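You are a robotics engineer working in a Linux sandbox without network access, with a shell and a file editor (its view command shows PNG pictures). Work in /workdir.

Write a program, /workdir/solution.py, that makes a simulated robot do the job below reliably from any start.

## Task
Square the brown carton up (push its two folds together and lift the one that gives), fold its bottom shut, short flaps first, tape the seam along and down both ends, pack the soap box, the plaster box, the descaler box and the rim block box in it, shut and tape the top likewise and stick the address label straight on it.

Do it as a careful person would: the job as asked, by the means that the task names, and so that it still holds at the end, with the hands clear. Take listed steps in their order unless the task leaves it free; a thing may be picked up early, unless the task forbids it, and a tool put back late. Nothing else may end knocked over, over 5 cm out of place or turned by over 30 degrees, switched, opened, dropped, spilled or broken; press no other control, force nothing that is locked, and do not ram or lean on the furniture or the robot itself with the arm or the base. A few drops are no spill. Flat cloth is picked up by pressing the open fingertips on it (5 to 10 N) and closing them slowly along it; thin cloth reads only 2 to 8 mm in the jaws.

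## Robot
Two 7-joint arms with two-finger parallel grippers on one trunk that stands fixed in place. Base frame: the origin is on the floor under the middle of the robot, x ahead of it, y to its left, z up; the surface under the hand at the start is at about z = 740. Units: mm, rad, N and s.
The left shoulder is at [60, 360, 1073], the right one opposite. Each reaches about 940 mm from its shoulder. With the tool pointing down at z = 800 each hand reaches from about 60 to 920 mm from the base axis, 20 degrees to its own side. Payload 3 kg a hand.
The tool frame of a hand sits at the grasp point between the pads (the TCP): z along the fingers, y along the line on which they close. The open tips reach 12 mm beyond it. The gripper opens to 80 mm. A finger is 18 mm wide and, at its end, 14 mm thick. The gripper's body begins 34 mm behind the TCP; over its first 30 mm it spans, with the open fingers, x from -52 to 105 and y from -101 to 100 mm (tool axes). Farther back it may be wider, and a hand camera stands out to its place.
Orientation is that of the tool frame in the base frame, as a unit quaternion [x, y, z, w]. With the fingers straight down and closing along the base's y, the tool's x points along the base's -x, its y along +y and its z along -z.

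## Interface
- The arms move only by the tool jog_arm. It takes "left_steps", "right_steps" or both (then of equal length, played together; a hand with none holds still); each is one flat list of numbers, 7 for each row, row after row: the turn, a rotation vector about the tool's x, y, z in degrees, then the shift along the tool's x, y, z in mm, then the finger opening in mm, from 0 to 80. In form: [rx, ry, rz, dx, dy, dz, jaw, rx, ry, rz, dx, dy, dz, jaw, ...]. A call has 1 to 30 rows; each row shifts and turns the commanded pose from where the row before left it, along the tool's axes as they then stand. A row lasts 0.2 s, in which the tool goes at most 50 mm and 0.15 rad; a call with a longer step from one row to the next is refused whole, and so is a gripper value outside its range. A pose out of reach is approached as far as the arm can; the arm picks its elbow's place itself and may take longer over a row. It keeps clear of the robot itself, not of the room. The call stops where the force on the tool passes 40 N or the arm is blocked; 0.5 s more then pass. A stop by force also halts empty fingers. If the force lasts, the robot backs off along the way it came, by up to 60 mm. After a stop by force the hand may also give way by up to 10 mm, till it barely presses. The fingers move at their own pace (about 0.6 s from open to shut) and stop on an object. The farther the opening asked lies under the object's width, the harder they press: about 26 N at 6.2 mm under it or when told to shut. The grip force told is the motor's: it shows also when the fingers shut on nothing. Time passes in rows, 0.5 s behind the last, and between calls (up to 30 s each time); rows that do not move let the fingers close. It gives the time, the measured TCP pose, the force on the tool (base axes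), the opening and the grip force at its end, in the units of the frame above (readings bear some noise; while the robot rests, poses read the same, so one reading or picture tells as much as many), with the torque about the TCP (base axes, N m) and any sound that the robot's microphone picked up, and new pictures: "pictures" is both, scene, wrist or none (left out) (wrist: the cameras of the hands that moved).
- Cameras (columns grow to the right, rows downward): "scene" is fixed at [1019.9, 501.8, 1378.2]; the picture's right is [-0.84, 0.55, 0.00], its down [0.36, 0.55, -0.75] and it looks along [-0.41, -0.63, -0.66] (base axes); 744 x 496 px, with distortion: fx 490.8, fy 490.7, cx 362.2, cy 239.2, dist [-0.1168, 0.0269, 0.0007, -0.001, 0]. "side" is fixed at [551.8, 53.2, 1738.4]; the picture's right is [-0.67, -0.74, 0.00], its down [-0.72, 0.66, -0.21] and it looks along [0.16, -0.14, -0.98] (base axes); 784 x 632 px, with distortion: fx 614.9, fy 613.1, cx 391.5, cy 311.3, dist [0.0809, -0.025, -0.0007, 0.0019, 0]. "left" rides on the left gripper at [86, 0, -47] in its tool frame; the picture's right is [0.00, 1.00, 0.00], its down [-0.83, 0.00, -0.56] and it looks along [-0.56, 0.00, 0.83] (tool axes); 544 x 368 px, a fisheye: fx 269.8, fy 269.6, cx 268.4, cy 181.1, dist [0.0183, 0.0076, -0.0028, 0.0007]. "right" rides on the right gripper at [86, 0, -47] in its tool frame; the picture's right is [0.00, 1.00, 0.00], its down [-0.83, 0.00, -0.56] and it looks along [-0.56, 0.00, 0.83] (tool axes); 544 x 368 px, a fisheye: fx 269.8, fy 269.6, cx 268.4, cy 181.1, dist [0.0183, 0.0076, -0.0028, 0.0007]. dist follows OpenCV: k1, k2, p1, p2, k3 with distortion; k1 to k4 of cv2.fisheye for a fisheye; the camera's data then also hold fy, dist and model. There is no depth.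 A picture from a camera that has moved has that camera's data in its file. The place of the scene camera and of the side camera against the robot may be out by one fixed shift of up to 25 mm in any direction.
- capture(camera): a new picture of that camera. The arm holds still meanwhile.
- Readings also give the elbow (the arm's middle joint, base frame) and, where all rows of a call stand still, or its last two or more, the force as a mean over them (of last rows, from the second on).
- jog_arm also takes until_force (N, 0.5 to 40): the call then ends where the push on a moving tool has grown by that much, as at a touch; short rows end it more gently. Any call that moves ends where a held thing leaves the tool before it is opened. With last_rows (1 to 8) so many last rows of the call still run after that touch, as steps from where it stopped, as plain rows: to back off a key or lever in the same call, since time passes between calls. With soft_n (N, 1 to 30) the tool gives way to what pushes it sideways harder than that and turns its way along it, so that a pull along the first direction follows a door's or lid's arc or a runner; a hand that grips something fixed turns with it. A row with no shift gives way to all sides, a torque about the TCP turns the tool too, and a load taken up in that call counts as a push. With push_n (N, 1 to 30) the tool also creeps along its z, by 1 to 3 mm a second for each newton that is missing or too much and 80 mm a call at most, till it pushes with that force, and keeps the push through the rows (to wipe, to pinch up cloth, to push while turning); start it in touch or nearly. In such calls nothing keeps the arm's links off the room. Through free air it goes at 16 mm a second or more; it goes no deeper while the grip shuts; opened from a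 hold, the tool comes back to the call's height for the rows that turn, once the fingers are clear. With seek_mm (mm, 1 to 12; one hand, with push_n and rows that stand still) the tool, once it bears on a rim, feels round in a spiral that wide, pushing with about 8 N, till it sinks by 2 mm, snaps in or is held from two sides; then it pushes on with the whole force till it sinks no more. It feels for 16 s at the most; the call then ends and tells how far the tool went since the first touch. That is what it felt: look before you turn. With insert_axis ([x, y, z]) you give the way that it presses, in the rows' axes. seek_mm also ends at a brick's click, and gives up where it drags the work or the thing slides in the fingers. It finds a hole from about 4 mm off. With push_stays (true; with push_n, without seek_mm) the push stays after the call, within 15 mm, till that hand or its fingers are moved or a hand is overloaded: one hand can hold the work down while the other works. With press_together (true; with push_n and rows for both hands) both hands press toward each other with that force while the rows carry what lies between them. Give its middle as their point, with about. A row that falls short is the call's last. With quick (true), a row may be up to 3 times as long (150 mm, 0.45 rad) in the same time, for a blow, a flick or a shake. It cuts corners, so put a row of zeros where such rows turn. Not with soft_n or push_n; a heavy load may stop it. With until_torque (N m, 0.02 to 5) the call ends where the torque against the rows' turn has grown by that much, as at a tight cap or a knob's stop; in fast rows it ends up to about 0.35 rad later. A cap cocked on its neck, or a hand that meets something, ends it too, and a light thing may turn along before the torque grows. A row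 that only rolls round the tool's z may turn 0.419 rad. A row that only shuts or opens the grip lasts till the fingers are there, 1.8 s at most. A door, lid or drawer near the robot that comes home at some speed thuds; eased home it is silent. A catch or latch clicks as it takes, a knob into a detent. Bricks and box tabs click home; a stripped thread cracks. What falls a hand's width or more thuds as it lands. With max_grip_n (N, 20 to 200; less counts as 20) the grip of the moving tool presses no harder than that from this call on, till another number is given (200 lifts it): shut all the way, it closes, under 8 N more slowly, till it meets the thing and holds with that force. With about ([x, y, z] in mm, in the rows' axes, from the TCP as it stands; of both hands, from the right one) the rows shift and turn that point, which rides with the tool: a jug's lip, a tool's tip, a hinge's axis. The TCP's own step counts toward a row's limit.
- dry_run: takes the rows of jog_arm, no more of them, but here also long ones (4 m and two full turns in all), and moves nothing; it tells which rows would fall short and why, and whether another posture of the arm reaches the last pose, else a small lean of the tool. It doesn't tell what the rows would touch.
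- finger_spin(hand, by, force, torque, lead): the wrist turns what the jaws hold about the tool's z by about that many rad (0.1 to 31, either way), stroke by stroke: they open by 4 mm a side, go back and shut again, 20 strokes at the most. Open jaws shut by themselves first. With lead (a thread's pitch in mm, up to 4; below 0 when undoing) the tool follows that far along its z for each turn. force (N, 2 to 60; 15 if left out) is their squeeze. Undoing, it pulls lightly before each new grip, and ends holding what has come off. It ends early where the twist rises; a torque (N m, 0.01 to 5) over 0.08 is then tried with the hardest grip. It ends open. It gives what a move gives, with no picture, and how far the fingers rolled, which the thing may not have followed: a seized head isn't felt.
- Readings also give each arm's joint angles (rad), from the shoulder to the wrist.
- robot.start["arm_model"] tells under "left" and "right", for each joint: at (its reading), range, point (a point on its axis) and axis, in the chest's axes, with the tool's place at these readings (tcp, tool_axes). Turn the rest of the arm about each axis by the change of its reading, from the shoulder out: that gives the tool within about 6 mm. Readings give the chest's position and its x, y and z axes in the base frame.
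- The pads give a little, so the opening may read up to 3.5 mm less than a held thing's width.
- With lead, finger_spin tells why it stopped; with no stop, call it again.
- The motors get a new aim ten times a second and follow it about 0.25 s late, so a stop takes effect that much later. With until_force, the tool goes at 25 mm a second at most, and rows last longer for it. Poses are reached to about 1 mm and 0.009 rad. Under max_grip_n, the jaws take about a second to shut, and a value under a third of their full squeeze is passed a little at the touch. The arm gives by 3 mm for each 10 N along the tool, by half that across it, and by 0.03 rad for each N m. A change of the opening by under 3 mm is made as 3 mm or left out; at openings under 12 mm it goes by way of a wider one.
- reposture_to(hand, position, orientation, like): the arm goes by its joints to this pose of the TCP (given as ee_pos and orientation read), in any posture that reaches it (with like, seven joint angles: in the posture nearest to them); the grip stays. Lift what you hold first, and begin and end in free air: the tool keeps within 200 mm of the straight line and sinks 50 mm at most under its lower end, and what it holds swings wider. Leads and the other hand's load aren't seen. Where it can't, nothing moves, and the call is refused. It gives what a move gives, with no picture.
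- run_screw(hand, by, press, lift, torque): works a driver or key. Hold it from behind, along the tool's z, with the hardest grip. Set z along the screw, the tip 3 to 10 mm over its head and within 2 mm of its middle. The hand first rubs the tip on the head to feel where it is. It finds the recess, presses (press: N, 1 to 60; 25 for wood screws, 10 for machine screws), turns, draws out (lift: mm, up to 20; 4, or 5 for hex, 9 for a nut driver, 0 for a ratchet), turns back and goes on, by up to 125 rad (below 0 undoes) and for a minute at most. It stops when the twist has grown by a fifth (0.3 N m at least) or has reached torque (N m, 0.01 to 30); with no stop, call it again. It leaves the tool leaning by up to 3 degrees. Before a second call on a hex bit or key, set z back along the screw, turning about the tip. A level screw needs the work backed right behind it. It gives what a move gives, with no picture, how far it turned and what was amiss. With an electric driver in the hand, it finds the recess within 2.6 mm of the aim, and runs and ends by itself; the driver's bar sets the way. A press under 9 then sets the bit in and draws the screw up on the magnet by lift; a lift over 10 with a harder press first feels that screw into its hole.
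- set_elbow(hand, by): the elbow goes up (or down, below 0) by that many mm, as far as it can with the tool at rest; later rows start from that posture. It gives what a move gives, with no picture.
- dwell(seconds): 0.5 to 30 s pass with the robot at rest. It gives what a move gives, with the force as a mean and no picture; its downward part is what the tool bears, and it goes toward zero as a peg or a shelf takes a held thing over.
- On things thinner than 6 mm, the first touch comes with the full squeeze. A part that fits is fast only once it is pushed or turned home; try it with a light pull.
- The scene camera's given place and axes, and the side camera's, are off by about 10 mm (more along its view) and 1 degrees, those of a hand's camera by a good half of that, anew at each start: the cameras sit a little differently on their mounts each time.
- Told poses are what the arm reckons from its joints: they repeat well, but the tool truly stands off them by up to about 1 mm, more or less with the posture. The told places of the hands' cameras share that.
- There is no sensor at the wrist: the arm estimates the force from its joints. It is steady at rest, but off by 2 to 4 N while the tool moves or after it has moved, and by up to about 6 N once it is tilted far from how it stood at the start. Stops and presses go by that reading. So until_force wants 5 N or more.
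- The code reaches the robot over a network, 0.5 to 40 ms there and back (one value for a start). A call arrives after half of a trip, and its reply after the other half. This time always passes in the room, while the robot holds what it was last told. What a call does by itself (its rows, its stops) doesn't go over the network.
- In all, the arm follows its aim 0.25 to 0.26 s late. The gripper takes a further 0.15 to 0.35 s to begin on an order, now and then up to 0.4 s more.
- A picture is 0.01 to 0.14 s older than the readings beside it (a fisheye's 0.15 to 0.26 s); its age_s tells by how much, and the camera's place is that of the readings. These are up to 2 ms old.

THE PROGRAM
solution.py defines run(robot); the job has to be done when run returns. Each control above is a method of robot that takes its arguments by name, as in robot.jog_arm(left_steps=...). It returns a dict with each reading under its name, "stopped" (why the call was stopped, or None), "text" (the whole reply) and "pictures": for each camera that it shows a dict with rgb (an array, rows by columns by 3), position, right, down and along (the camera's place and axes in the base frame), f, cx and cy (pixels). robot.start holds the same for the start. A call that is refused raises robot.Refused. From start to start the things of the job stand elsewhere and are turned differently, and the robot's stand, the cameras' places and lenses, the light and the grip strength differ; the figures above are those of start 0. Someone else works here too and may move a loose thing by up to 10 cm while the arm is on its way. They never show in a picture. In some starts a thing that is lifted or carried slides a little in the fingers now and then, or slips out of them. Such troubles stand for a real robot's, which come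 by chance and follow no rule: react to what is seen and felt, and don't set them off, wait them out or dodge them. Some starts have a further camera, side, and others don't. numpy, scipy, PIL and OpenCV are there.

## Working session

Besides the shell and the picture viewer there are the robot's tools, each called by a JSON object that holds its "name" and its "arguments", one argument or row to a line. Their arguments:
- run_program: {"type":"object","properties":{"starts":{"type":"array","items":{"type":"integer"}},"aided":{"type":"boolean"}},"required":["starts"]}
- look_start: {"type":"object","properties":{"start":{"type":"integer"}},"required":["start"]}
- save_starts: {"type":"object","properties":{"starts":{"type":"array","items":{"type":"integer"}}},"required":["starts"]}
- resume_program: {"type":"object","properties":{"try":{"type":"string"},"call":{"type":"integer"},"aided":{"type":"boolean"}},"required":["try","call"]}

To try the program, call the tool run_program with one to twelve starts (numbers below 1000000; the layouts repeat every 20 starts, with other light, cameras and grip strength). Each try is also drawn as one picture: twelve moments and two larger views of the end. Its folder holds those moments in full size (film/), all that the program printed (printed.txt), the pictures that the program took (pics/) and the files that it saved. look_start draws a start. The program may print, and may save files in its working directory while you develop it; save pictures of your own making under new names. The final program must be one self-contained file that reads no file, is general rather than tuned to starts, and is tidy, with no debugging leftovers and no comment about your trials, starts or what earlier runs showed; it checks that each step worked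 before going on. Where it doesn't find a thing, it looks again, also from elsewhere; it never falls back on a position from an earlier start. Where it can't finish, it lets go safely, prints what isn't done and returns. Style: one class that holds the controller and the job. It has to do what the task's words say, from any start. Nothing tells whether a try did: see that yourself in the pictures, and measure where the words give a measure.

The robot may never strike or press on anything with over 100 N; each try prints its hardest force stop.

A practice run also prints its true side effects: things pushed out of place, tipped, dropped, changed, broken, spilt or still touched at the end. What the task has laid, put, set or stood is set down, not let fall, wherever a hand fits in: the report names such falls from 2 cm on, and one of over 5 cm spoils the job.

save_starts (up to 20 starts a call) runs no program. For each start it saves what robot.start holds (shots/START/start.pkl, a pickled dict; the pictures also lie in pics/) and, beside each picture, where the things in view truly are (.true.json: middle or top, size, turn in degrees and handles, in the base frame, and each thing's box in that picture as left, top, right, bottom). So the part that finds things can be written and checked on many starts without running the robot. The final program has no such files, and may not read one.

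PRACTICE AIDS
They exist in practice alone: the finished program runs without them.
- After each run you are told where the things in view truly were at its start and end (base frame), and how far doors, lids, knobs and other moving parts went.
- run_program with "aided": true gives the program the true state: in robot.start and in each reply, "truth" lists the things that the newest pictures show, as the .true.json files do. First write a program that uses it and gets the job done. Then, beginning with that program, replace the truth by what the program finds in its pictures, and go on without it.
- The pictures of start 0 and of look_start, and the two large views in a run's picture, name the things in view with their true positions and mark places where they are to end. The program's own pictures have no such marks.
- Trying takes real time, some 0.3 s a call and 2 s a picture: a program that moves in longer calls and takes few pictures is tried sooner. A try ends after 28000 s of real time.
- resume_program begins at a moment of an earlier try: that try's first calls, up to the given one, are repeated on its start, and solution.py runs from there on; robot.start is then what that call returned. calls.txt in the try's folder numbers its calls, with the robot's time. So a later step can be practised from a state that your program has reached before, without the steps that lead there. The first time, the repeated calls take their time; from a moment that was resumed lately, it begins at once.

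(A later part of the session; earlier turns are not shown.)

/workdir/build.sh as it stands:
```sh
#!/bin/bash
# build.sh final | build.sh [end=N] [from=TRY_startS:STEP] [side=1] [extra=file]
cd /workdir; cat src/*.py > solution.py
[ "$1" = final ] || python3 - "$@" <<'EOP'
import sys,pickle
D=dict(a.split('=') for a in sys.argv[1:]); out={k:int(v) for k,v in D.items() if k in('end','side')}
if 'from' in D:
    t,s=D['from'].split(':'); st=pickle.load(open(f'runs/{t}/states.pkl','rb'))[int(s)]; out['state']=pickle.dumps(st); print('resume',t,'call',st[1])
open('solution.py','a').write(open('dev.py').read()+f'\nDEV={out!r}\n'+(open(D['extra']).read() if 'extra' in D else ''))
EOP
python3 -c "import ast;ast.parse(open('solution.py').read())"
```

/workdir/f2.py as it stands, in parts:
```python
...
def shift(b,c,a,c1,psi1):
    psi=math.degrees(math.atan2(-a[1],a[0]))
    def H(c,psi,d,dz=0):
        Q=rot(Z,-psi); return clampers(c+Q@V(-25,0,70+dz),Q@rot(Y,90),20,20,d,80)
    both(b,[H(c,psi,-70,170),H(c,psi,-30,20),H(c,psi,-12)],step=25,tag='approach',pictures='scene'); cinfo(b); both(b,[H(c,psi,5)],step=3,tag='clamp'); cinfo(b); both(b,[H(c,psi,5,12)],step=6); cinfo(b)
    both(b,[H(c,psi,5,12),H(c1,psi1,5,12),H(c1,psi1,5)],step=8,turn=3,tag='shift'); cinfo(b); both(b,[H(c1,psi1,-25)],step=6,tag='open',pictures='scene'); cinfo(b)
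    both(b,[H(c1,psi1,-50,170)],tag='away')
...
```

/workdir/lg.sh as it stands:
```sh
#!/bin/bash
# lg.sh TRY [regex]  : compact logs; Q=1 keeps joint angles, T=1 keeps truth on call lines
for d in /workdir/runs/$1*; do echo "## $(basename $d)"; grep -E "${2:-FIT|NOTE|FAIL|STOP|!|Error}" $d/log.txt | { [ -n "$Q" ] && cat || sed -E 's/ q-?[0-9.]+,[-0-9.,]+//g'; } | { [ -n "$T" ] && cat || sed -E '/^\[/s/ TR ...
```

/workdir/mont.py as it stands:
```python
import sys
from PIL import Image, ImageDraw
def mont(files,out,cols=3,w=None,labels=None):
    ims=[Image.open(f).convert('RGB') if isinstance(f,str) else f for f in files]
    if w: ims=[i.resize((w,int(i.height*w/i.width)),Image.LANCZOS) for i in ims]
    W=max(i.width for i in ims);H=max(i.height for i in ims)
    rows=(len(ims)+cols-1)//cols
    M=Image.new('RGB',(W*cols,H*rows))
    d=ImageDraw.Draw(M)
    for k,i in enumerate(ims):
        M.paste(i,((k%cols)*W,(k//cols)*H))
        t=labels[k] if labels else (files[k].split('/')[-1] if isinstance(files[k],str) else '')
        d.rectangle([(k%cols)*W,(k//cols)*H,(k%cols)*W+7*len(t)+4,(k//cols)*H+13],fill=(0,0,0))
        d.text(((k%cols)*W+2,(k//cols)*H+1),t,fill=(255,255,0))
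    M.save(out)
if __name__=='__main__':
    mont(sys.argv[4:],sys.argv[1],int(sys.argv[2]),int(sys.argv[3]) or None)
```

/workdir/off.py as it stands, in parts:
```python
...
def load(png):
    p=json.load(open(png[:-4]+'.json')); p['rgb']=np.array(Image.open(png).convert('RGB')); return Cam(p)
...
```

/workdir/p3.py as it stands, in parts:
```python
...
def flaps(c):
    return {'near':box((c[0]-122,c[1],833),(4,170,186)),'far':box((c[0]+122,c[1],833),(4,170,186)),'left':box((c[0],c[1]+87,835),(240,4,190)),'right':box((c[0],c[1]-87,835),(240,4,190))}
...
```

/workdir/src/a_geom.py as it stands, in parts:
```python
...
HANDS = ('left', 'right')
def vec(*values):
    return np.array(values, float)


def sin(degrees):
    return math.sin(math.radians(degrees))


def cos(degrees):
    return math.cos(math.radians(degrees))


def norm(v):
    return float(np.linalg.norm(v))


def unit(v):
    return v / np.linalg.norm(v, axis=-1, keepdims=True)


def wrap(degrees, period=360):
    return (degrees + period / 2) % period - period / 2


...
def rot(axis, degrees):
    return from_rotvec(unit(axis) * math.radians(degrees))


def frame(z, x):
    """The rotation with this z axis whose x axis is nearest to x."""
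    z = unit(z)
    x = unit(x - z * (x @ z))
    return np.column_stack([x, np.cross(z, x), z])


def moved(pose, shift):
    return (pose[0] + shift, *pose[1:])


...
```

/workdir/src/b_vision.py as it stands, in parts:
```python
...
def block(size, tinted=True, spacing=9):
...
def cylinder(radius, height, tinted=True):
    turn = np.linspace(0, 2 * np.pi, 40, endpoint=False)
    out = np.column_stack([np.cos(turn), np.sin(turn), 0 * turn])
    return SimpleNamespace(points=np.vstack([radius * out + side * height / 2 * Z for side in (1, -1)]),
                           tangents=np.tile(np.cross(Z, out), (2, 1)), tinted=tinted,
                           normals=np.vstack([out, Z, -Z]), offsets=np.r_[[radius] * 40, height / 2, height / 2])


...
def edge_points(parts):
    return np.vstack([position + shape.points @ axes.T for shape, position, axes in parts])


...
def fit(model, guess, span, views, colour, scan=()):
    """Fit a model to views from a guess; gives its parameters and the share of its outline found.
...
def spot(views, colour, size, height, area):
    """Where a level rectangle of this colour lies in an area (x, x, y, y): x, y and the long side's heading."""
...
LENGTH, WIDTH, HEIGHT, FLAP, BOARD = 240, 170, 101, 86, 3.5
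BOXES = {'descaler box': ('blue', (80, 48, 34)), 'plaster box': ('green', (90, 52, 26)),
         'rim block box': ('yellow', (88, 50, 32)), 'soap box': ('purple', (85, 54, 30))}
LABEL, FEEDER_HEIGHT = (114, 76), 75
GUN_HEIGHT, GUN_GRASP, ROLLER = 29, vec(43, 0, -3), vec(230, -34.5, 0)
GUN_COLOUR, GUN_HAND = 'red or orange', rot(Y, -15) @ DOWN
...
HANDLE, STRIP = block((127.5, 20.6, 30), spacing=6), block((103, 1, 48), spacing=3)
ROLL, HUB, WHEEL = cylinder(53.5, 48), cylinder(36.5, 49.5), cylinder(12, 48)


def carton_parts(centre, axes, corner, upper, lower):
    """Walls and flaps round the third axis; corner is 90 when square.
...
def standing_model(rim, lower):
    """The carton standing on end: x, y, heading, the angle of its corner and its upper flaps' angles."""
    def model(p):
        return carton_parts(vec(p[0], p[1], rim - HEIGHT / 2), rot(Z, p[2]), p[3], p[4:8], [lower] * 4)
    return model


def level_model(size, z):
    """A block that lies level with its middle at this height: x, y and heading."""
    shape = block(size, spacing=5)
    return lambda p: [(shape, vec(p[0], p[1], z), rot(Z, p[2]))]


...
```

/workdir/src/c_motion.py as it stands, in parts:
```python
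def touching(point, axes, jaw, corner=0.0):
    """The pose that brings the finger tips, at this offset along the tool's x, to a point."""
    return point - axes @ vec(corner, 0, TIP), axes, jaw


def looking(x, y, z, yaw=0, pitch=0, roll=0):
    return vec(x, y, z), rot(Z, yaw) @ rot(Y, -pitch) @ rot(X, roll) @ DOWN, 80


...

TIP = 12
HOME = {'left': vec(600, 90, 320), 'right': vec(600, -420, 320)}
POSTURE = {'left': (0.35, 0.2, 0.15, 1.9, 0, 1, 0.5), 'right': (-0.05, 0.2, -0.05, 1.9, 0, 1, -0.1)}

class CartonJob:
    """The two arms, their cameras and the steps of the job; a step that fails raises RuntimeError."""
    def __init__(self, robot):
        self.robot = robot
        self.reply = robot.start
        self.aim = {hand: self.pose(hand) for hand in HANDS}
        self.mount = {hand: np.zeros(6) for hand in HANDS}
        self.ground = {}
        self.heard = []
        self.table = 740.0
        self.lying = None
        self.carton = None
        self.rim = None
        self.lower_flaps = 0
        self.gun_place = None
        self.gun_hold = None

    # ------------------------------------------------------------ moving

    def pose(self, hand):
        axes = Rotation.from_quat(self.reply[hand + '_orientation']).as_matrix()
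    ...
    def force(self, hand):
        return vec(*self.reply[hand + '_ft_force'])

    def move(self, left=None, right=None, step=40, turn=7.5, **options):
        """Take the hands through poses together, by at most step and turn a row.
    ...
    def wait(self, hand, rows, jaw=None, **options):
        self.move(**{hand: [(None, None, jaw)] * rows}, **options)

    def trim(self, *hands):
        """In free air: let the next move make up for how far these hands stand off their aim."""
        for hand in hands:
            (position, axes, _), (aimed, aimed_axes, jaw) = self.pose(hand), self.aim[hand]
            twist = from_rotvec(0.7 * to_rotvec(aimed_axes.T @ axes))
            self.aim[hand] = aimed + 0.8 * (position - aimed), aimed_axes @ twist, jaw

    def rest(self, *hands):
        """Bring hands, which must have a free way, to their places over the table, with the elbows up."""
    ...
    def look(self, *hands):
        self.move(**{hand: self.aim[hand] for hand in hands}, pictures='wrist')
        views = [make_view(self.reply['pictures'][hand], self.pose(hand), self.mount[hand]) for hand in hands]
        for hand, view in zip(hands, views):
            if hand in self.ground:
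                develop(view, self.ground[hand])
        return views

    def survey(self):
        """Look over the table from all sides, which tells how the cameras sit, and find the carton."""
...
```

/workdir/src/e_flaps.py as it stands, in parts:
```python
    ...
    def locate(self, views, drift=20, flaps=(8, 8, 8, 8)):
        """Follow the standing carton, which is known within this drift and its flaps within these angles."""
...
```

View /workdir/v/a.png

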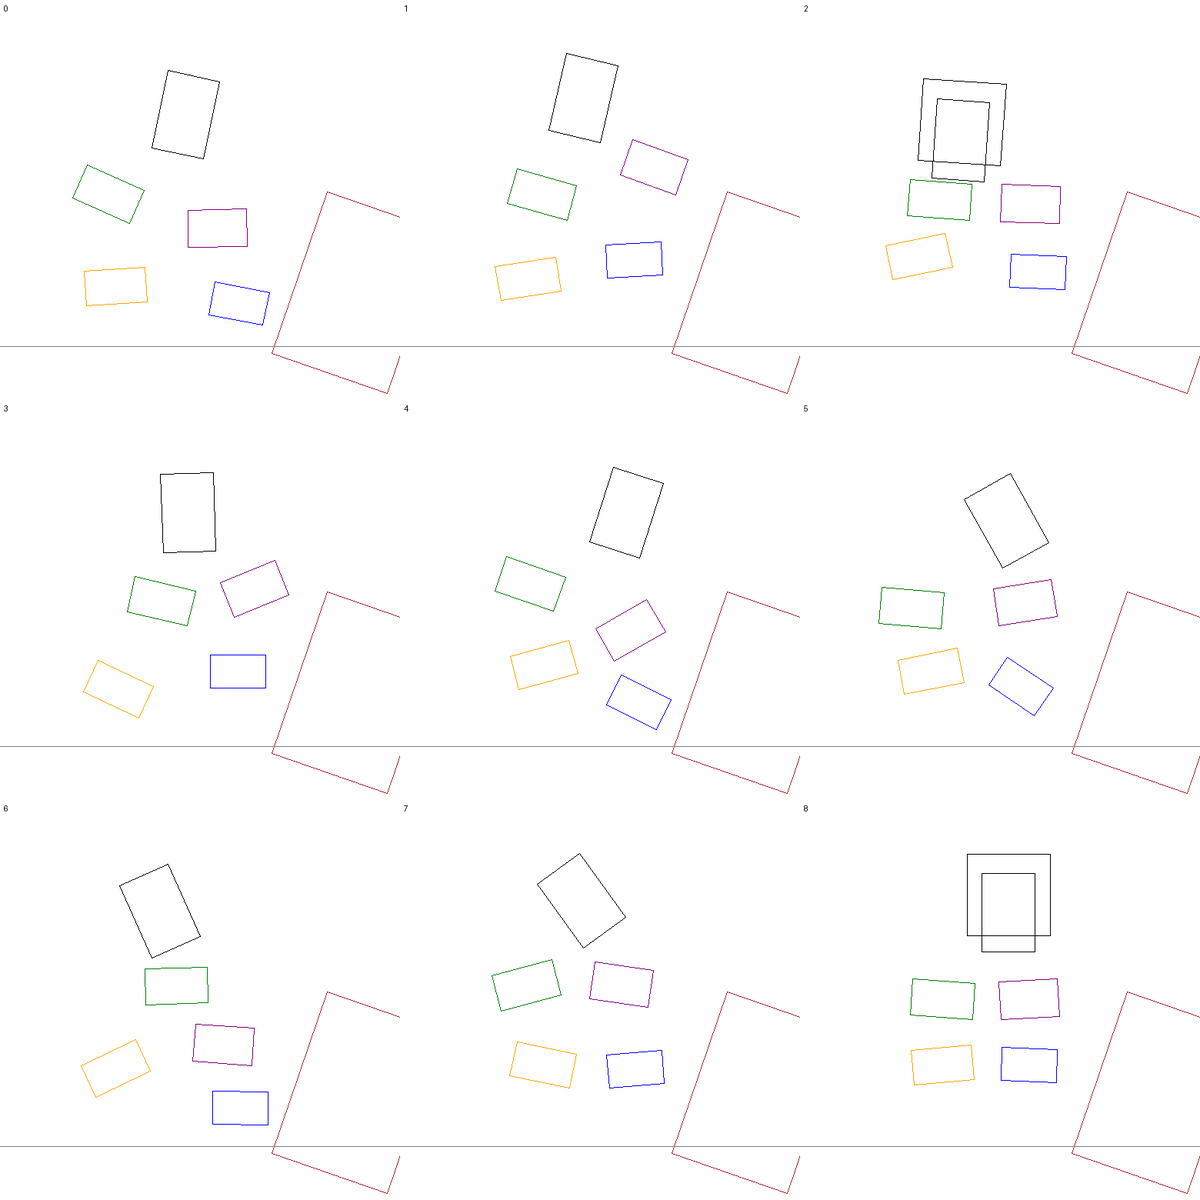

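```bash
cd /workdir && python3 - <<'E'
import re
p='src/b_vision.py'; s=open(p).read()
s=s.replace("""BOXES = {'descaler box': ('blue', (80, 48, 34)), 'plaster box': ('green', (90, 52, 26)),
         'rim block box': ('yellow', (88, 50, 32)), 'soap box': ('purple', (85, 54, 30))}
LABEL, FEEDER_HEIGHT = (114, 76), 75
""","""BOXES = {'descaler box': ('blue', (80, 48, 34)), 'rim block box': ('yellow', (88, 50, 32)),
         'soap box': ('purple', (85, 54, 30)), 'plaster box': ('green', (90, 52, 26))}
LABEL, FEEDER_HEIGHT = (114, 76, 1), 75
""")
s=s.replace("""ROLL, HUB, WHEEL = cylinder(53.5, 48), cylinder(36.5, 49.5), cylinder(12, 48)
""","""ROLL, HUB, WHEEL = cylinder(53.5, 48), cylinder(36.5, 49.5), cylinder(12, 48)
FEEDER = block((144, 120, FEEDER_HEIGHT + 2))
PALM, CAMERA, WRIST, FINGER = block((62, 202, 70)), block((160, 50, 80)), cylinder(52, 120), block((18, 16, 46))
""")
s+='''

def hand_parts(position, axes, jaw):
    places = ((PALM, (0, 0, -69)), (CAMERA, (28, 0, -74)), (WRIST, (0, 0, -170)),
              (FINGER, (0, jaw / 2 + 8, -11)), (FINGER, (0, -jaw / 2 - 8, -11)))
    return [(shape, position + axes @ offset, axes) for shape, offset in places]


def gap(first, second):
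    """About how far two lists of parts are apart; below zero where they overlap."""
    return min((((points - position) @ axes) @ shape.normals.T - shape.offsets).max(axis=1).min()
               for points, parts in ((edge_points(first), second), (edge_points(second), first))
               for shape, position, axes in parts)
'''
open(p,'w').write(s)
p='src/c_motion.py'; s=open(p).read()
s=s.replace("        self.gun_hold = None\n","        self.gun_hold = None\n        self.label = None\n        self.packed = []\n        self.stack = BOARD\n")
s=s.replace("TIP = 12\n","TIP = 12\nLEFT_SHOULDER, REACH = vec(60, 360), 785\n")
open(p,'w').write(s)
E
cat > src/g_pack.py <<'E'

    # ------------------------------------------------------------ packing

    def find_level(self, views, colour, size, top):
        """Where a thing lies level with its top at this height: x, y and heading, or None."""
        guess = spot(views, colour, size[:2], top, (520, 1030, -160, 460))
        if guess is None:
            return None
        found, share = fit(level_model(size, top - size[2] / 2), guess, (14, 14, 10), views, colour)
        return found if share > 0.45 else None

    def look_round(self, name):
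        """Find the label and the boxes that are not packed, looking further while the one named is missing."""
        things = {key: (colour, size, self.table + size[2]) for key, (colour, size) in BOXES.items()
                  if key not in self.packed}
        things['label'] = 'white', LABEL, self.table + FEEDER_HEIGHT
        for places in (((700, 110, 0, -20), (690, 210, -35, -15)), ((600, 100, 0, -25), (740, 20, 30, -10)),
                       ((620, 300, 0, -20), (760, 240, -20, 0))):
            views = []
            for x, y, yaw, pitch in places:
                self.move(looking(x, y, self.table + 260, yaw, pitch))
                views += self.look('left')
            found = {key: self.find_level(views, *thing) for key, thing in things.items()}
            if found['label'] is not None:
                self.label = np.r_[found['label'][:2], wrap(found['label'][2], 180)]
            if found[name] is not None and self.label is not None:
                return {key: place for key, place in found.items() if key in BOXES and place is not None}
        raise RuntimeError('the %s is not to be seen' % name)

    def box_parts(self, name, place):
        size = BOXES[name][1]
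        return level_model(size, self.table + size[2] / 2)(place)

    def obstacles(self, boxes):
        axes = rot(Z, self.label[2])
        parts = [(FEEDER, vec(*self.label[:2], self.table + FEEDER_HEIGHT / 2) + 14 * axes[:, 0], axes)]
        parts += standing_model(self.rim, self.lower_flaps)(self.carton)
        return parts + [part for name, place in boxes.items() for part in self.box_parts(name, place)]

    def over_box(self, name, place, up, jaw=None):
        """The left hand's pose for taking a box by its long sides, the camera to the left."""
        _, width, height = BOXES[name][1]
        left = rot(Z, 90 + wrap(place[2] - 90, 180)) @ X
        axes = rot(np.cross(left, Z), -4) @ frame(-Z, left)
        return vec(*place[:2], self.table + height - 5 + up), axes, width + 20 if jaw is None else jaw

    def room_at(self, name, place, others):
        """How much the hand has to spare, in room and in reach, when it takes a box that lies here."""
        pose = self.over_box(name, place, 0)
        return min(REACH - norm(place[:2] - LEFT_SHOULDER), gap(hand_parts(*pose), others))

    def drag_box(self, name, place, others):
        """Press the shut fingers on a box and slide it to the nearest spot where it can be taken."""
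        def pressing(shift, up, axes):
            top = vec(*place[:2], self.table + BOXES[name][1][2] + up) + shift - 6 * unit(best)
            lowest = vec(9, 14, 0) * np.sign(np.round(axes.T @ -Z, 1))
            return touching(top - axes @ lowest, axes, 0)

        def free(shift):
            way = [self.box_parts(name, place + part * shift) for part in (0, 0.25, 0.5, 0.75, 1)]
            gaps = [gap(parts, others) for parts in way]
            return (place[0] + shift[0] > 630 and min(gaps) >= min(8, gaps[0])
                    and self.room_at(name, place + shift, others) > 15)

        shifts = [reach * rot(Z, turn) @ X for reach in range(20, 200, 15) for turn in range(0, 360, 20)]
        best = next(filter(free, shifts), None)
        if best is None:
            raise RuntimeError('there is no room to take the %s' % name)
        grips = [rot(Z, yaw) @ rot(X, -lean) @ rot(Y, -15) @ frame(-Z, Y) for lean in (0, 15) for yaw in (0, -20, 20)]
        axes = max(grips, key=lambda turn: min(8, *(gap(hand_parts(*pressing(part * best, -3, turn)), others)
                                                    for part in (0, 1))))
        self.move([pressing(0, 200, axes), pressing(0, 25, axes)])
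        self.trim('left')
        self.move(pressing(0, -3, axes), step=4)
        self.note('drag', best, self.force('left'))
        self.move(pressing(best, -3, axes), step=6)
        self.move([pressing(best, 15, axes), pressing(best, 220, axes)])

    def take_box(self, name):
        colour, size = BOXES[name]
        for _ in range(4):
            boxes = self.look_round(name)
            place = boxes.pop(name)
            others = self.obstacles(boxes)
            self.note('room', name, self.room_at(name, place, others))
            if self.room_at(name, place, others) > 2:
                break
            self.drag_box(name, place, others)
        else:
            raise RuntimeError('the %s does not slide clear' % name)
        self.move([self.over_box(name, place, 220), self.over_box(name, place, 65)])
        self.trim('left')
        close, share = fit(level_model(size, self.table + size[2] / 2), place, (8, 8, 5), self.look('left'), colour)
        if share < 0.45 or norm(close - place) > 8:
            raise RuntimeError('the %s is no longer there' % name)
        self.move(self.over_box(name, close, 30), step=15)
        if not self.move(self.over_box(name, close, 0), step=5, until_force=10):
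            raise RuntimeError('the fingers meet something beside the %s' % name)
        self.wait('left', 6, 0, max_grip_n=20)
        if abs(self.pose('left')[2] - size[1] + 1) > 5:
            raise RuntimeError('the %s is not between the fingers' % name)
        self.move([self.over_box(name, close, 20, 0), self.over_box(name, close, 215, 0)], step=25)

    def inside(self, x, z, jaw, tilt=0, lean=4):
        """The left hand's pose in the open carton, with its body and its camera clear of the walls."""
        centre, along, left = self.place()
        return (vec(*centre[:2], self.table + z) + x * along - 27 * left,
                rot(left, tilt) @ rot(along, -lean) @ frame(-Z, left), jaw)

    def pack_box(self, name):
        """Put a box in: the first one at the far end, the others in a pile between the short flaps."""
        colour, size = BOXES[name]
        self.take_box(name)
        self.move(self.inside(0, 245, 0), step=25)
        self.locate(self.look('right'), 8)
        x, floor = (0, self.stack) if self.packed else (17, 2 * BOARD)
        z = floor + size[2] - 5
        tilt = 4 if x == 0 and z < 42 else 0
        z = max(z, 42 - 130 * sin(tilt))
        self.move([self.inside(0, 245, 0), self.inside(0, 150, 0), self.inside(x, z + 15, 0, tilt)], step=15)
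        self.move(self.inside(x, z, 0, tilt), step=3, until_force=10)
        self.wait('left', 4, size[1] + 14)
        self.move(moved(self.aim['left'], 22 * Z), step=10)
        if self.packed:
            self.stack += size[2]
        else:
            self.move([self.inside(-23, 62, 0, 10, 6)] * 3 + [self.inside(-23, 43, 0, 10, 6)], step=8)
            self.move([self.inside(-20, 43, 40, 10, 6), self.inside(-12, 45, 80, 5)]
                      + [self.inside(10, 45, 80)] * 2 + [self.inside(0, 50, 50)], step=4)
        self.packed.append(name)
        self.move([self.inside(0, 150, None), self.inside(0, 230, 80)], step=20)
        centre, along, left = self.place()
        middle = centre + (5 * x) * along - 27 * left
        found, share = fit(level_model(size, self.table + floor + size[2] / 2), (*middle[:2], self.carton[2] + 90),
                           (12, 12, 10), self.look('left'), colour)
        self.note('packed', name, (vec(*found[:2], 0) - centre) @ np.column_stack([along, left]), share)
        self.move(self.inside(0, 250, 80))

    def pack(self):
        self.move(right=looking(560, -400, self.table + 300, 45))
        for name in BOXES:
            self.pack_box(name)
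        self.rest(*HANDS)
E
cat > src/h_label.py <<'E'

    # ------------------------------------------------------------ the label

    def peel_label(self):
        """Pinch the label's free end from the front and peel it off its feeder."""
        def pose(forward, up, jaw):
            out = rot(Z, self.label[2]) @ X
            point = vec(*self.label[:2], self.table + FEEDER_HEIGHT + up) + (forward + 17 - LABEL[0] / 2) * out
            return touching(point, frame(out - Z, np.cross(Z, out)), jaw)

        self.look_round('label')
        self.move([pose(-60, 160, 40), pose(-45, 30, 40)])
        self.trim('left')
        close, share = fit(level_model(LABEL, self.table + FEEDER_HEIGHT), self.label, (8, 8, 3), self.look('left'),
                           'white')
        self.move([pose(-40, 0, 40), pose(0, 0, 40)], step=10, max_grip_n=200)
        self.move([pose(0, 0, 0)] * 2 + [pose(2, 6, 0), pose(3, 10, 0)] + [pose(3, 10, 0)] * 3)
        self.move([pose(4, 20, 0), pose(12, 45, 0), pose(35, 80, 0), pose(60, 130, 0)], step=5)
        self.move(pose(-60, 170, 0), step=15)
        self.look('left')

    def lay_label(self):
        """Let the label's hanging end down on the left flap, lay the rest after it and press it on."""
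        def pose(x, z, tilt, jaw=0):
            axes = frame(cos(tilt) * along - sin(tilt) * Z, left)
            point = centre + x * along + 44 * left + (3 + z) * Z + min(jaw, 4) * (sin(tilt) * along + cos(tilt) * Z)
            return touching(point, axes, jaw)

        def finger(x, up):
            return touching(centre + x * along + 44 * left + (3 + up) * Z, frame(-Z, left), 0)

        centre, along, left = self.place()
        self.move([pose(-10, 150, 45), pose(0, 110, 45)], step=15)
        self.trim('left')
        self.move([pose(*point) for point in ((0, 95, 45), (-2, 80, 45), (-8, 70, 45), (-18, 55, 48), (-28, 35, 52),
                                              (-33, 19, 60))], step=4)
        self.move([pose(-33, 19, 60, 14)] * 4)
        self.move([pose(x, z, 60, 14) for x, z in ((-50, 20), (-70, 22), (-90, 50))], step=4)
        self.move([finger(-40, 90)])
        found, share = fit(level_model(LABEL, self.rim + 3), (*(centre + 20 * along + 44 * left)[:2], self.carton[2]),
                           (25, 25, 8), self.look('left'), 'white')
        middle = (vec(*found[:2], 0) - centre) @ along
        for x in (38, 0, -38):
            self.move(finger(middle + x, 15), step=15)
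            self.move([finger(middle + x, -4)] * 4, step=4)
            self.note('dab', self.force('left'))
            self.move(finger(middle + x, 25), step=10)
        self.move([finger(middle, 90)])
        self.move((None, None, 80))
        found, share = fit(level_model(LABEL, self.rim + 3), found, (10, 10, 5), self.look('left'), 'white')
        self.rest('left')
E
cat > src/z_run.py <<'E'

    # ------------------------------------------------------------ the job

    def steps(self):
        closing = [('short', self.fold_short_flaps), ('long', self.fold_long_flaps), ('gun', self.take_gun),
                   ('tape', self.tape_seam), ('return', self.return_gun), ('check', self.check_tape)]
        return ([('survey', self.survey), ('bring', self.bring_flat), ('square', self.square_up)] + closing
                + [('turn', self.turn_over), ('pack', self.pack)] + closing
                + [('peel', self.peel_label), ('lay', self.lay_label)])
E
cat > t1.py <<'E'
from offv import *
for f in sorted(glob.glob('/workdir/src/*.py')): pass
exec(''.join(open(f).read() for f in sorted(glob.glob('/workdir/src/*.py'))))
for s in range(9):
    out,T,S=pickle.load(open(f'/workdir/runs/060_start{s}/survey.pkl','rb'))
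    j=CartonJob.__new__(CartonJob); j.table=740.; j.rim=842; j.lower_flaps=90; j.carton=vec(635,-145,-19,90,0,0,0,0)
    t=T['address label']; j.label=vec(*t['centre'][:2],wrap(t['yaw']+90,180))
    B={n:vec(*T[n]['centre'][:2],T[n]['yaw']) for n in BOXES}; line=f'{s}: '
    j.move=lambda *a,**k:None; j.trim=j.move; j.force=lambda h:0
    for n in BOXES:
        p=B.pop(n); o=j.obstacles(B); r=j.room_at(n,p,o); line+=f' {n[:4]} {r:.0f}'
        if r<=2:
            def note(*a):
                global line
                f=sys._getframe(1).f_locals; line+=f' drag{a[1][:2].round()} gap {min(gap(hand_parts(*f["pressing"](q*a[1],-3,f["axes"])),o) for q in (0,1)):.0f} z{f["axes"][:,2].round(1)}'
            j.note=note; t0=time.time(); j.drag_box(n,p,o); line+=f' {time.time()-t0:.1f}s'
    print(line)
E
python3 t1.py
```

```text
0:  desc 16 rim  31 soap -6 drag[-27.  22.] gap 20 z[ 0.3  0.  -1. ] 0.3s plas -16 drag[38. 32.] gap 13 z[ 0.3  0.  -1. ] 0.5s
1:  desc 22 rim  33 soap -51 drag[-75.  27.] gap 13 z[ 0.2  0.1 -1. ] 0.9s plas -11 drag[-27.  22.] gap 13 z[ 0.3  0.  -1. ] 0.3s
2:  desc 21 rim  6 soap 3 plas -22 drag[-16.  94.] gap -1 z[ 0.3  0.  -1. ] 1.0sTraceback (most recent call last):
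  File "/workdir/t1.py", line 16, in <module>
    j.note=note; t0=time.time(); j.drag_box(n,p,o); line+=f' {time.time()-t0:.1f}s'
                                 ~~~~~~~~~~^^^^^^^
  File "<string>", line 1125, in drag_box
RuntimeError: there is no room to take the soap box
```

```bash
cd /workdir && cat > t2.py <<'E'
from offv import *
exec(''.join(open(f).read() for f in sorted(glob.glob('/workdir/src/*.py'))))
out,T,S=pickle.load(open(f'/workdir/runs/060_start3/survey.pkl','rb'))
j=CartonJob.__new__(CartonJob); j.table=740.; j.rim=842; j.lower_flaps=90; j.carton=vec(635,-145,-19,90,0,0,0,0)
t=T['address label']; j.label=vec(*t['centre'][:2],wrap(t['yaw']+90,180))
B={n:vec(*T[n]['centre'][:2],T[n]['yaw']) for n in ('soap box','plaster box')}
p=B.pop('soap box'); o=j.obstacles(B)
for sh in ((0,0),(-30,10),(-60,20),(-90,30),(-100,60),(-120,80)):
    q=p+vec(*sh,0); H=hand_parts(*j.over_box('soap box',q,0))
    print(sh, round(gap(j.box_parts('soap box',q),o)), [[round(gap([h],oo)) for oo in (o[:1],o[1:-1],o[-1:])] for h in H])
E
python3 t2.py
```

```text
(0, 0) 28 [[-19, 12, 35], [32, 35, 24], [55, 52, 99], [8, 83, 50], [87, 43, 71]]
(-30, 10) 21 [[-13, 11, 30], [49, 35, 24], [57, 52, 99], [32, 82, 40], [116, 41, 68]]
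(-60, 20) 20 [[10, 11, 29], [74, 35, 26], [64, 51, 100], [58, 84, 30], [146, 42, 72]]
(-90, 30) 23 [[34, 10, 29], [104, 35, 30], [93, 51, 101], [82, 82, 27], [172, 42, 86]]
(-100, 60) 23 [[40, 29, 29], [108, 52, 31], [102, 76, 103], [80, 101, 6], [170, 59, 69]]
(-120, 80) 30 [[53, 38, 29], [119, 61, 34], [121, 88, 105], [93, 110, 12], [181, 68, 86]]
```

```bash
cd /workdir && python3 - <<'E'
p='src/g_pack.py'; s=open(p).read()
s=s.replace("""        def free(shift):
            way = [self.box_parts(name, place + part * shift) for part in (0, 0.25, 0.5, 0.75, 1)]
            gaps = [gap(parts, others) for parts in way]
            return (place[0] + shift[0] > 630 and min(gaps) >= min(8, gaps[0])
                    and self.room_at(name, place + shift, others) > 15)
""","""        def free(shift, spare):
            if place[0] + shift[0] < 630 or self.room_at(name, place + shift, others) < spare:
                return False
            gaps = [gap(self.box_parts(name, place + part * shift), others) for part in np.linspace(0, 1, 6)]
            return min(gaps) >= min(8, gaps[0])
""").replace("best = next(filter(free, shifts), None)","best = next((shift for spare in (14, 5) for shift in shifts if free(shift, spare)), None)")
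open(p,'w').write(s)
E
python3 t1.py && ./build.sh from=069_start7:10 end=11
```

```text
0:  desc 16 rim  31 soap -6 drag[-27.  22.] gap 20 z[ 0.3  0.  -1. ] 0.1s plas -16 drag[38. 32.] gap 13 z[ 0.3  0.  -1. ] 0.1s
1:  desc 22 rim  33 soap -51 drag[-61.  22.] gap 13 z[ 0.2  0.1 -1. ] 0.1s plas -11 drag[-27.  22.] gap 13 z[ 0.3  0.  -1. ] 0.1s
2:  desc 21 rim  6 soap 3 plas -22 drag[-16.  94.] gap -1 z[ 0.3  0.  -1. ] 0.2s
3:  desc 19 rim  32 soap -23 drag[-61.  22.] gap 10 z[ 0.3  0.  -1. ] 0.4s plas -22 drag[-50.  42.] gap 11 z[ 0.3  0.  -1. ] 0.1s
4:  desc 17 rim  22 soap 12 plas 10
5:  desc 22 rim  10 soap -19 drag[-80.   0.] gap 10 z[ 0.2  0.1 -1. ] 0.2s plas 33
6:  desc 10 rim  38 soap 16 plas -23 drag[-75. -27.] gap 6 z[ 0.2  0.1 -1. ] 0.1s
7:  desc 19 rim  29 soap -19 drag[-50.   0.] gap 13 z[ 0.2  0.1 -1. ] 0.1s plas 12
8:  desc 16 rim  15 soap -19 drag[-50.   0.] gap 13 z[ 0.3  0.  -1. ] 0.1s plas -0 drag[10. 17.] gap 11 z[ 0.3  0.  -1. ] 0.0s
resume 069_start7 call 173
```

{"name": "resume_program", "arguments": {
  "try": "069_start7",
  "call": 173,
  "aided": true
}}

```text
start 7: the program ran to its end; ended at 492 s after 75 calls; force stops 0; side effects: none; picture: runs/070_start7/film.png
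truly, at the start (base frame, mm): brown carton middle [737.0, -208.0, 742.0], turned -106.0 degrees; soap box middle [791.0, 51.0, 755.0], turned -98.0 degrees; brown carton inside top [694.0, -196.0, 828.0], turned -106.0 degrees; plaster box middle [790.0, 188.0, 753.0], turned -75.0 degrees; descaler box middle [669.0, 31.0, 757.0], turned -85.0 degrees; rim block box middle [675.0, 164.0, 756.0], turned -102.0 degrees; address label middle [912.0, 109.0, 815.0], turned -54.0 degrees; brown carton back bottom flap middle [599.0, -345.0, 752.0], turned to 0.0 degrees (shut 90.0, open 0.0); brown carton right bottom flap middle [593.0, -380.0, 745.0], turned to -0.0 degrees (shut 90.0, open 0.0); brown carton back wall middle [690.0, -372.0, 752.0], turned to 178.0 degrees (shut 90.0, open 0.0); brown carton right wall middle [680.0, -405.0, 745.0], turned to 2.0 degrees (shut 90.0, open 0.0); brown carton front bottom flap middle [647.0, -182.0, 742.0], turned to 0.0 degrees (shut 90.0, open 0.0); brown carton left bottom flap middle [661.0, -150.0, 749.0], turned to 0.0 degrees (shut 90.0, open 0.0); brown carton back top flap middle [780.0, -398.0, 752.0], turned to 0.0 degrees (shut 90.0, open 0.0); brown carton right top flap middle [766.0, -430.0, 745.0], turned to -0.0 degrees (shut 90.0, open 0.0); brown carton left wall middle [747.0, -175.0, 749.0], turned to 2.0 degrees (shut 90.0, open 0.0)
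truly, at the end (base frame, mm): brown carton middle [677.0, -54.0, 792.0], turned -19.0 degrees; soap box middle [647.0, -165.0, 791.0], turned -109.0 degrees; plaster box middle [715.0, 166.0, 753.0], turned -76.0 degrees; address label middle [912.0, 109.0, 815.0], turned -54.0 degrees; label feeder middle [933.0, 124.0, 777.0], turned -54.0 degrees; brown carton back top flap middle [625.0, -219.0, 886.0], turned to 0.8 degrees (shut 90.0, open 0.0); brown carton front top flap middle [677.0, -53.0, 886.0], turned to -1.5 degrees (shut 90.0, open 0.0); brown carton back wall middle [625.0, -220.0, 792.0], turned to 92.2 degrees (shut 90.0, open 0.0); brown carton front bottom flap middle [663.0, -95.0, 742.0], turned to 90.2 degrees (shut 90.0, open 0.0); brown carton right top flap middle [765.0, -177.0, 882.0], turned to 0.9 degrees (shut 90.0, open 0.0); brown carton left top flap middle [536.0, -96.0, 882.0], turned to 0.0 degrees (shut 90.0, open 0.0); brown carton right bottom flap middle [725.0, -164.0, 746.0], turned to 89.9 degrees (shut 90.0, open 0.0); brown carton right wall middle [766.0, -177.0, 792.0], turned to 87.8 degrees (shut 90.0, open 0.0); brown carton left bottom flap middle [577.0, -109.0, 746.0], turned to 89.9 degrees (shut 90.0, open 0.0); brown carton back bottom flap middle [640.0, -179.0, 742.0], turned to 90.1 degrees (shut 90.0, open 0.0); brown carton left wall middle [536.0, -96.0, 792.0], turned to 87.8 degrees (shut 90.0, open 0.0)
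truly, parts that move: brown carton back bottom flap turns from 90 (shut) to 0 (open) degrees: 0 at the start, 0 to 90.3 on the way, 90.1 at the end; brown carton right bottom flap turns from 90 (shut) to 0 (open) degrees: -0 at the start, -0 to 90.1 on the way, 89.9 at the end; brown carton back wall turns from 90 (shut) to 0 (open) degrees: 178 at the start, 92.2 to 178 on the way, 92.2 at the end; brown carton right wall turns from 90 (shut) to 0 (open) degrees: 2 at the start, 2 to 87.8 on the way, 87.8 at the end; brown carton front bottom flap turns from 90 (shut) to 0 (open) degrees: 0 at the start, 0 to 90.3 on the way, 90.2 at the end; brown carton left bottom flap turns from 90 (shut) to 0 (open) degrees: 0 at the start, 0 to 90 on the way, 89.9 at the end; brown carton back top flap turns from 90 (shut) to 0 (open) degrees: 0 at the start, 0 to 1.6 on the way, 0.8 at the end; brown carton right top flap turns from 90 (shut) to 0 (open) degrees: -0 at the start, -0 to 1.3 on the way, 0.9 at the end
```

```bash
cd /workdir && ./lg.sh 070 "FIT.*(take_box|pack_box|locate)|NOTE|FAIL|STOP|!|Error" | cut -c1-170; ./lg.sh 070 "pack_box|drag" | grep "^\[" | head -36 | cut -c1-90
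```

```text
## 070_start7
  NOTE room descaler box 17.3
  FIT6 take_box:1150 blue 668.3,30.3,94.3 q0.93 descaler box=669,31,757/-85 
  FIT7 locate:782 639.1,-144.7,-18.9,90,-0.2,2.1,-0.4,-1.2 q0.79 TR fB90 kB90 rB90 fT1 kT1 rT1 fw=660,-62,792/-19/90 c=634.5,-145
  FIT8 pack_box:1191 blue 716.3,-197.1,71.8 q0.47 descaler box=716,-197,764/-108 
  NOTE packed descaler box 90,-24.7 0.5
  NOTE room rim block box 29.1
  FIT13 take_box:1150 yellow 674.5,164.3,77.7 q0.93 rim block box=675,164,756/-102 
  FIT14 locate:782 653.8,-143.1,-17.7,90,-2.3,2.3,-1.2,-0.9 q0.80 TR fB90 kB90 lB90 rB90 fT-1 kT1 rT1 fw=673,-60,792/-18/90 c=649,-143.5
  FIT15 pack_box:1191 yellow 643.7,-169.8,71.7 q0.80 rim block box=645,-169,760/-108 
  NOTE packed rim block box -1.4,-28.5 0.8
  NOTE room soap box -19.2
  NOTE drag -50,0,0 -0.7,0.2,7.5
  NOTE room soap box 13.7
  FIT22 take_box:1150 purple 741.9,51.1,81.8 q0.93 soap box=742,52,755/-98 
  FIT23 locate:782 655.2,-139.6,-18.6,90,-2.2,2.5,-0.9,-1.2 q0.78 TR fB90 kB90 lB90 rB90 fT-2 kT1 rT1 fw=676,-57,792/-19/90 c=651,-140
  FIT24 pack_box:1191 purple 646.2,-164.9,71.8 q0.74 soap box=647,-165,791/-109 
  NOTE packed soap box -0.5,-26.8 0.7
  NOTE room plaster box 12.5
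  FIT27 take_box:1150 green 779.6,182.3,105.9 q0.00 plaster box=715,166,753/-76 
FAILED the plaster box is no longer there
[185] 376s pack_box:1171 |l 630,-171,985 F0,1,-0 w47
[186] 377s pack_box:1172 |r 560,-400,1040 F-1,0,1 w80
[187] 381s pack_box:1177 |l 647,-176,798 F-1,0,0 w47
[188] 383s pack_box:1178 |l 647,-175,782 F-2,-2,0 w47
[189] 385s pack_box:1179 |l 646,-176,782 F-0,0,2 w62
[190] 386s pack_box:1180 |l 646,-176,804 F0,-0,0 w62
[191] 389s pack_box:1184 |l 609,-164,783 F0,-0,2 w0
[192] 392s pack_box:1185 |l 631,-170,790 F1,1,0 w50
[193] 394s pack_box:1188 |l 631,-171,970 F-0,0,1 w80
[194] 395s pack_box:1192 |l 631,-171,970 F-0,-0,1 w80
[195] 396s pack_box:1194 |l 631,-171,990 F1,1,0 w80
[206] 419s pack_box:1171 |l 631,-170,985 F0,1,-1 w49
[207] 420s pack_box:1172 |r 560,-400,1040 F1,-1,1 w80
[208] 424s pack_box:1177 |l 646,-169,789 F0,0,1 w49
[209] 425s pack_box:1178 |l 645,-169,774 F-0,0,0 w49
[210] 427s pack_box:1179 |l 645,-169,774 F-1,-0,2 w64
[211] 428s pack_box:1180 |l 644,-169,795 F-0,1,1 w64
[212] 430s pack_box:1188 |l 646,-169,971 F1,0,0 w80
[213] 431s pack_box:1192 |l 646,-169,971 F0,0,1 w80
[214] 432s pack_box:1194 |l 646,-169,990 F0,1,1 w80
[219] 442s drag_box:1129 |l 806,55,811 F-1,1,2 w0
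[220] 444s drag_box:1131 |l 808,55,786 F-1,0,8 w0
[221] 447s drag_box:1133 |l 758,55,786 F1,1,5 w0
[222] 449s drag_box:1134 |l 757,56,1004 F-1,1,1 w0
[233] 469s pack_box:1171 |l 646,-169,985 F-1,1,-0 w54
[234] 470s pack_box:1172 |r 560,-400,1040 F-0,-1,0 w80
[235] 474s pack_box:1177 |l 646,-165,815 F-1,-0,1 w54
[236] 475s pack_box:1178 |l 646,-165,800 F-0,1,1 w54
[237] 477s pack_box:1179 |l 646,-165,800 F0,0,2 w68
[238] 478s pack_box:1180 |l 646,-165,822 F0,-0,1 w68
[239] 480s pack_box:1188 |l 646,-166,970 F1,1,1 w80
[240] 481s pack_box:1192 |l 646,-166,970 F1,1,1 w80
[241] 482s pack_box:1194 |l 647,-166,989 F-0,-0,1 w80
```

```bash
cd /workdir
grep -n "snap\|rip" runs/044*/log.txt | cut -c1-200 | tail -8; grep -n "snap" runs/04[3-6]*/log.txt runs/05*/log.txt runs/06[5-8]*/log.txt | cut -c1-170; tail -25 runs/044*/solution.py | cut -c1-220
```

```text
2:     ! heard: snap
runs/043_start8/log.txt:31:     ! heard: snap
runs/044_start8/log.txt:2:     ! heard: snap
runs/054_start8/log.txt:24:     ! heard: snap, rip
runs/054_start8/log.txt:52:     ! heard: snap, rip
runs/054_start8/log.txt:63:     ! heard: snap
runs/057_start8/log.txt:5:     ! heard: rip, snap, rip
runs/057_start8/log.txt:7:     ! heard: snap, rip
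runs/057_start8/log.txt:56:     ! heard: snap, rip
runs/057_start8/log.txt:60:     ! heard: snap
runs/066_start7/log.txt:49:[134] 270s roll:899 |r 432,-298,1213 F1,-2,-2 w22 q-0.6,-0.8,0.2,2.7,1.4,1.6,1.0 ! heard: snap TR fB90 kB90 lB90 rB90 fT1 kW92 lW88 rW88 fw=727
runs/068_start7/log.txt:80:[162] 282s roll:899 |r 872,-259,1216 F-1,-2,-1 w22 q-0.4,0.8,0.6,1.1,0.9,1.1,1.6 ! heard: snap TR 
    t=b.tr().get('red tape gun')
    if not t: log('     no gun'); return
    p,R=b.pose(h); c=R.T@(np.array(t['centre'])-p); k=R.T@(np.array(t['handles'][0])-p)
    log('     gun in tool: centre',np.round(c),'handle',np.round(k),'yaw',t['yaw'],'tilt',t['tilt'])
    return c,k
GR=rot(Y,-1); TP=V(-182,33.5,-3)
TR=GR.T@frame(-Z,x=-X)
def gtool(r,al,s):
    G=gun_frame(s,al); return (r+G@TP,G@TR,0)
def main(robot):
    b = Bot(robot); rim=186; c=b.mem['c']; a=b.mem['a']; n=np.cross(Z,a)
    T=lambda x,z,al,y=0: gtool(c+a*x+n*y+Z*(rim+3.5+z),al,-a)
    def st(tag,*W,step=4,pic=None,**k):
        b.go(right=[T(*w) for w in W],step=step,turn=3,tag=tag,**k)
        if pic: b.snap(pic)
    for al,x in ((48,-124),(54,-126),(60,-129),(66,-131),(72,-133)): st(f'al{al}',(x,-42,al))
    gun_in_tool(b); b.snap('scene')
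    for x,z in ((-145,-42),(-160,-42),(-180,-42),(-200,-42),(-220,-42),(-240,-42),(-260,-42)): st(f'x{x}',(x,z,72),step=8)
    b.snap('scene')
    st('off',(-200,100,80,-200),step=30)
    b.go(left=up(b.cmd['left'],80))
    p,R=look_pose(c-a*260+n*60+Z*(rim+30),c-a*120+Z*(rim-40),-a)
    b.go(left=[(c-a*150+n*100+Z*(rim+120),rot(n,-30)@frame(-Z,x=n-a),80),(p,R,80)],pictures='wrist')
    b.snap('side')
RESUME = b'\x80\x04\x95\x8b\x02\x00\x00\x00\x00\x00\x00(}\x94(\x8c\x04left\x94\x8c\x16numpy._core.multiarray\x94\x8c\x0c_reconstruct\x94\x93\x94\x8c\x05numpy\x94\x8c\x07ndarray\x94\x93\x94K\x00\x85\x94C\x01b\x94\x87\x94R
```

```bash
cd /workdir && head -4 runs/044*/log.txt | cut -c1-150; sed -n 22,32p runs/043_start8/log.txt | cut -c1-130; echo; sed -n 21,25p runs/054_start8/log.txt | cut -c1-130;  sed -n 49,64p runs/054_start8/log.txt | cut -c1-130; echo; sed -n 3,8p runs/057_start8/log.txt | cut -c1-130; sed -n 54,61p runs/057_start8/log.txt | cut -c1-130
```

```text
[101] 213s al48 | r 498,-91,1048 err 1,4,2/1 F -4.0,2.6,-1.9 w23.4
     ! heard: snap
[102] 215s al54 | r 513,-96,1056 err 1,3,2/1 F -4.7,2.0,-3.8 w23.4
[103] 216s al60 | r 527,-101,1064 err 2,3,2/1 F -2.2,-0.1,-4.1 w23.4
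[104] 216s z-78 | r 483,-84,1001 err 1,6,3/1 F -5.8,2.0,-0.5 w23.1
     gun in tool: centre [-47.  14.  -6.] handle [47.  4. -2.] yaw -20.0 tilt 90
     TR  fB90 kB90 lB90 rB90 lT0 kW92 lW88 rW88 ton=740,-88,876 y163 t90 gun=523,-103,980 y-20 t90
[106] 217s off | r 468,-80,1000 err 1,4,2/1 F 0.9,0.8,-3.7 w23.1
     gun in tool: centre [-46.  14.  -5.] handle [48.  3. -2.] yaw -21.0 tilt 90
[107] 220s off | r 436,-68,1018 err 2,5,2/1 F 1.1,1.0,-4.4 w23.1
     gun in tool: centre [-47.  14.  -5.] handle [48.  4. -2.] yaw -20.0 tilt 90
     TR  fB90 kB90 lB90 rB90 lT0 kW92 lW88 rW88 ton=740,-89,876 y163 t90 gun=476,-87,997 y-20 t90
[109] 222s off | r 484,-86,1166 err 2,3,2/1 F 0.4,1.0,-4.1 w22.1
     ! heard: snap
     gun in tool: centre [-46.  18.  -5.] handle [47.  0. -3.] yaw -20.0 tilt 90

[237] 502s up | r 850,-231,977 F 1.3,-0.7,-5.7 w23.1
     ! heard: rip
[238] 503s up | r 850,-231,997 F 2.1,-0.2,-4.5 w23.1
     ! heard: snap, rip
[239] 505s up | r 851,-231,1016 F 3.0,0.1,-5.1 w23.1
[254] 544s z-35 | r 427,-42,919 err -2,1,1/1 F -4.2,1.8,-4.3 w23.4
     ! heard: rip
[255] 545s z-50 | r 426,-43,903 err -3,0,0/1 F -3.3,2.7,-3.8 w23.4
     ! heard: snap, rip
[256] 546s z-65 | r 427,-42,889 err -3,0,1/1 F -4.5,0.9,-3.6 w23.4
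     ! heard: rip
     gun in tool: centre [-46.  14.  -3.] handle [49.  4. -2.] yaw -24.0 tilt 90
[258] 549s al35 | r 448,-51,913 F -1.6,1.2,-4.6 w23.4
[259] 551s al45 | r 467,-60,934 err -3,1,2/1 F -8.4,3.6,-1.5 w23.4
[260] 553s al55 | r 488,-68,952 err -5,4,3/1 F -13.3,5.8,5.9 w23.8
[261] 555s al65 | r 514,-77,966 err -4,5,6/1 F -14.7,6.4,15.5 w25.7
[262] 558s off | r 441,-48,981 F 0.5,0.2,-2.9 w22.1
     gun in tool: centre [-45.  17.  -3.] handle [49.  1. -2.] yaw -23.0 tilt 90
[264] 561s off | r 418,-256,1132 F 0.2,0.5,-4.6 w22.1
     ! heard: snap
[265] 562s  | l 709,-115,934 F 0.5,5.1,-1.8 w79.9

[238] 499s near | r 869,-239,974 F -0.5,-0.3,-4.3 w22.1
[239] 501s touch | r 850,-231,974 F 3.6,-0.3,-5.3 w22.8
     ! heard: rip, snap, rip
[240] 502s up-37 | r 850,-231,982 F 2.4,0.1,-4.7 w22.8
     ! heard: snap, rip
[241] 503s up-29 | r 850,-231,990 F 2.6,-1.9,-4.8 w22.8
     ! heard: rip
[269] 552s z-38 | r 427,-44,917 err -2,-1,2/2 F -4.6,3.0,-3.2 w23.4
     ! heard: snap, rip
[270] 553s z-45 | r 428,-44,910 err -2,-1,3/1 F -3.4,1.6,-3.6 w23.4
[271] 555s al35 | r 448,-54,934 err -1,-2,2/1 F -2.0,1.7,-4.9 w23.4
[272] 558s al45 | r 470,-63,955 err -0,-1,2/0 F -2.0,1.2,-5.1 w23.4
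     ! heard: snap
[273] 560s al55 | r 493,-73,971 err -0,-1,2/0 F -1.8,1.6,-4.8 w23.4
```

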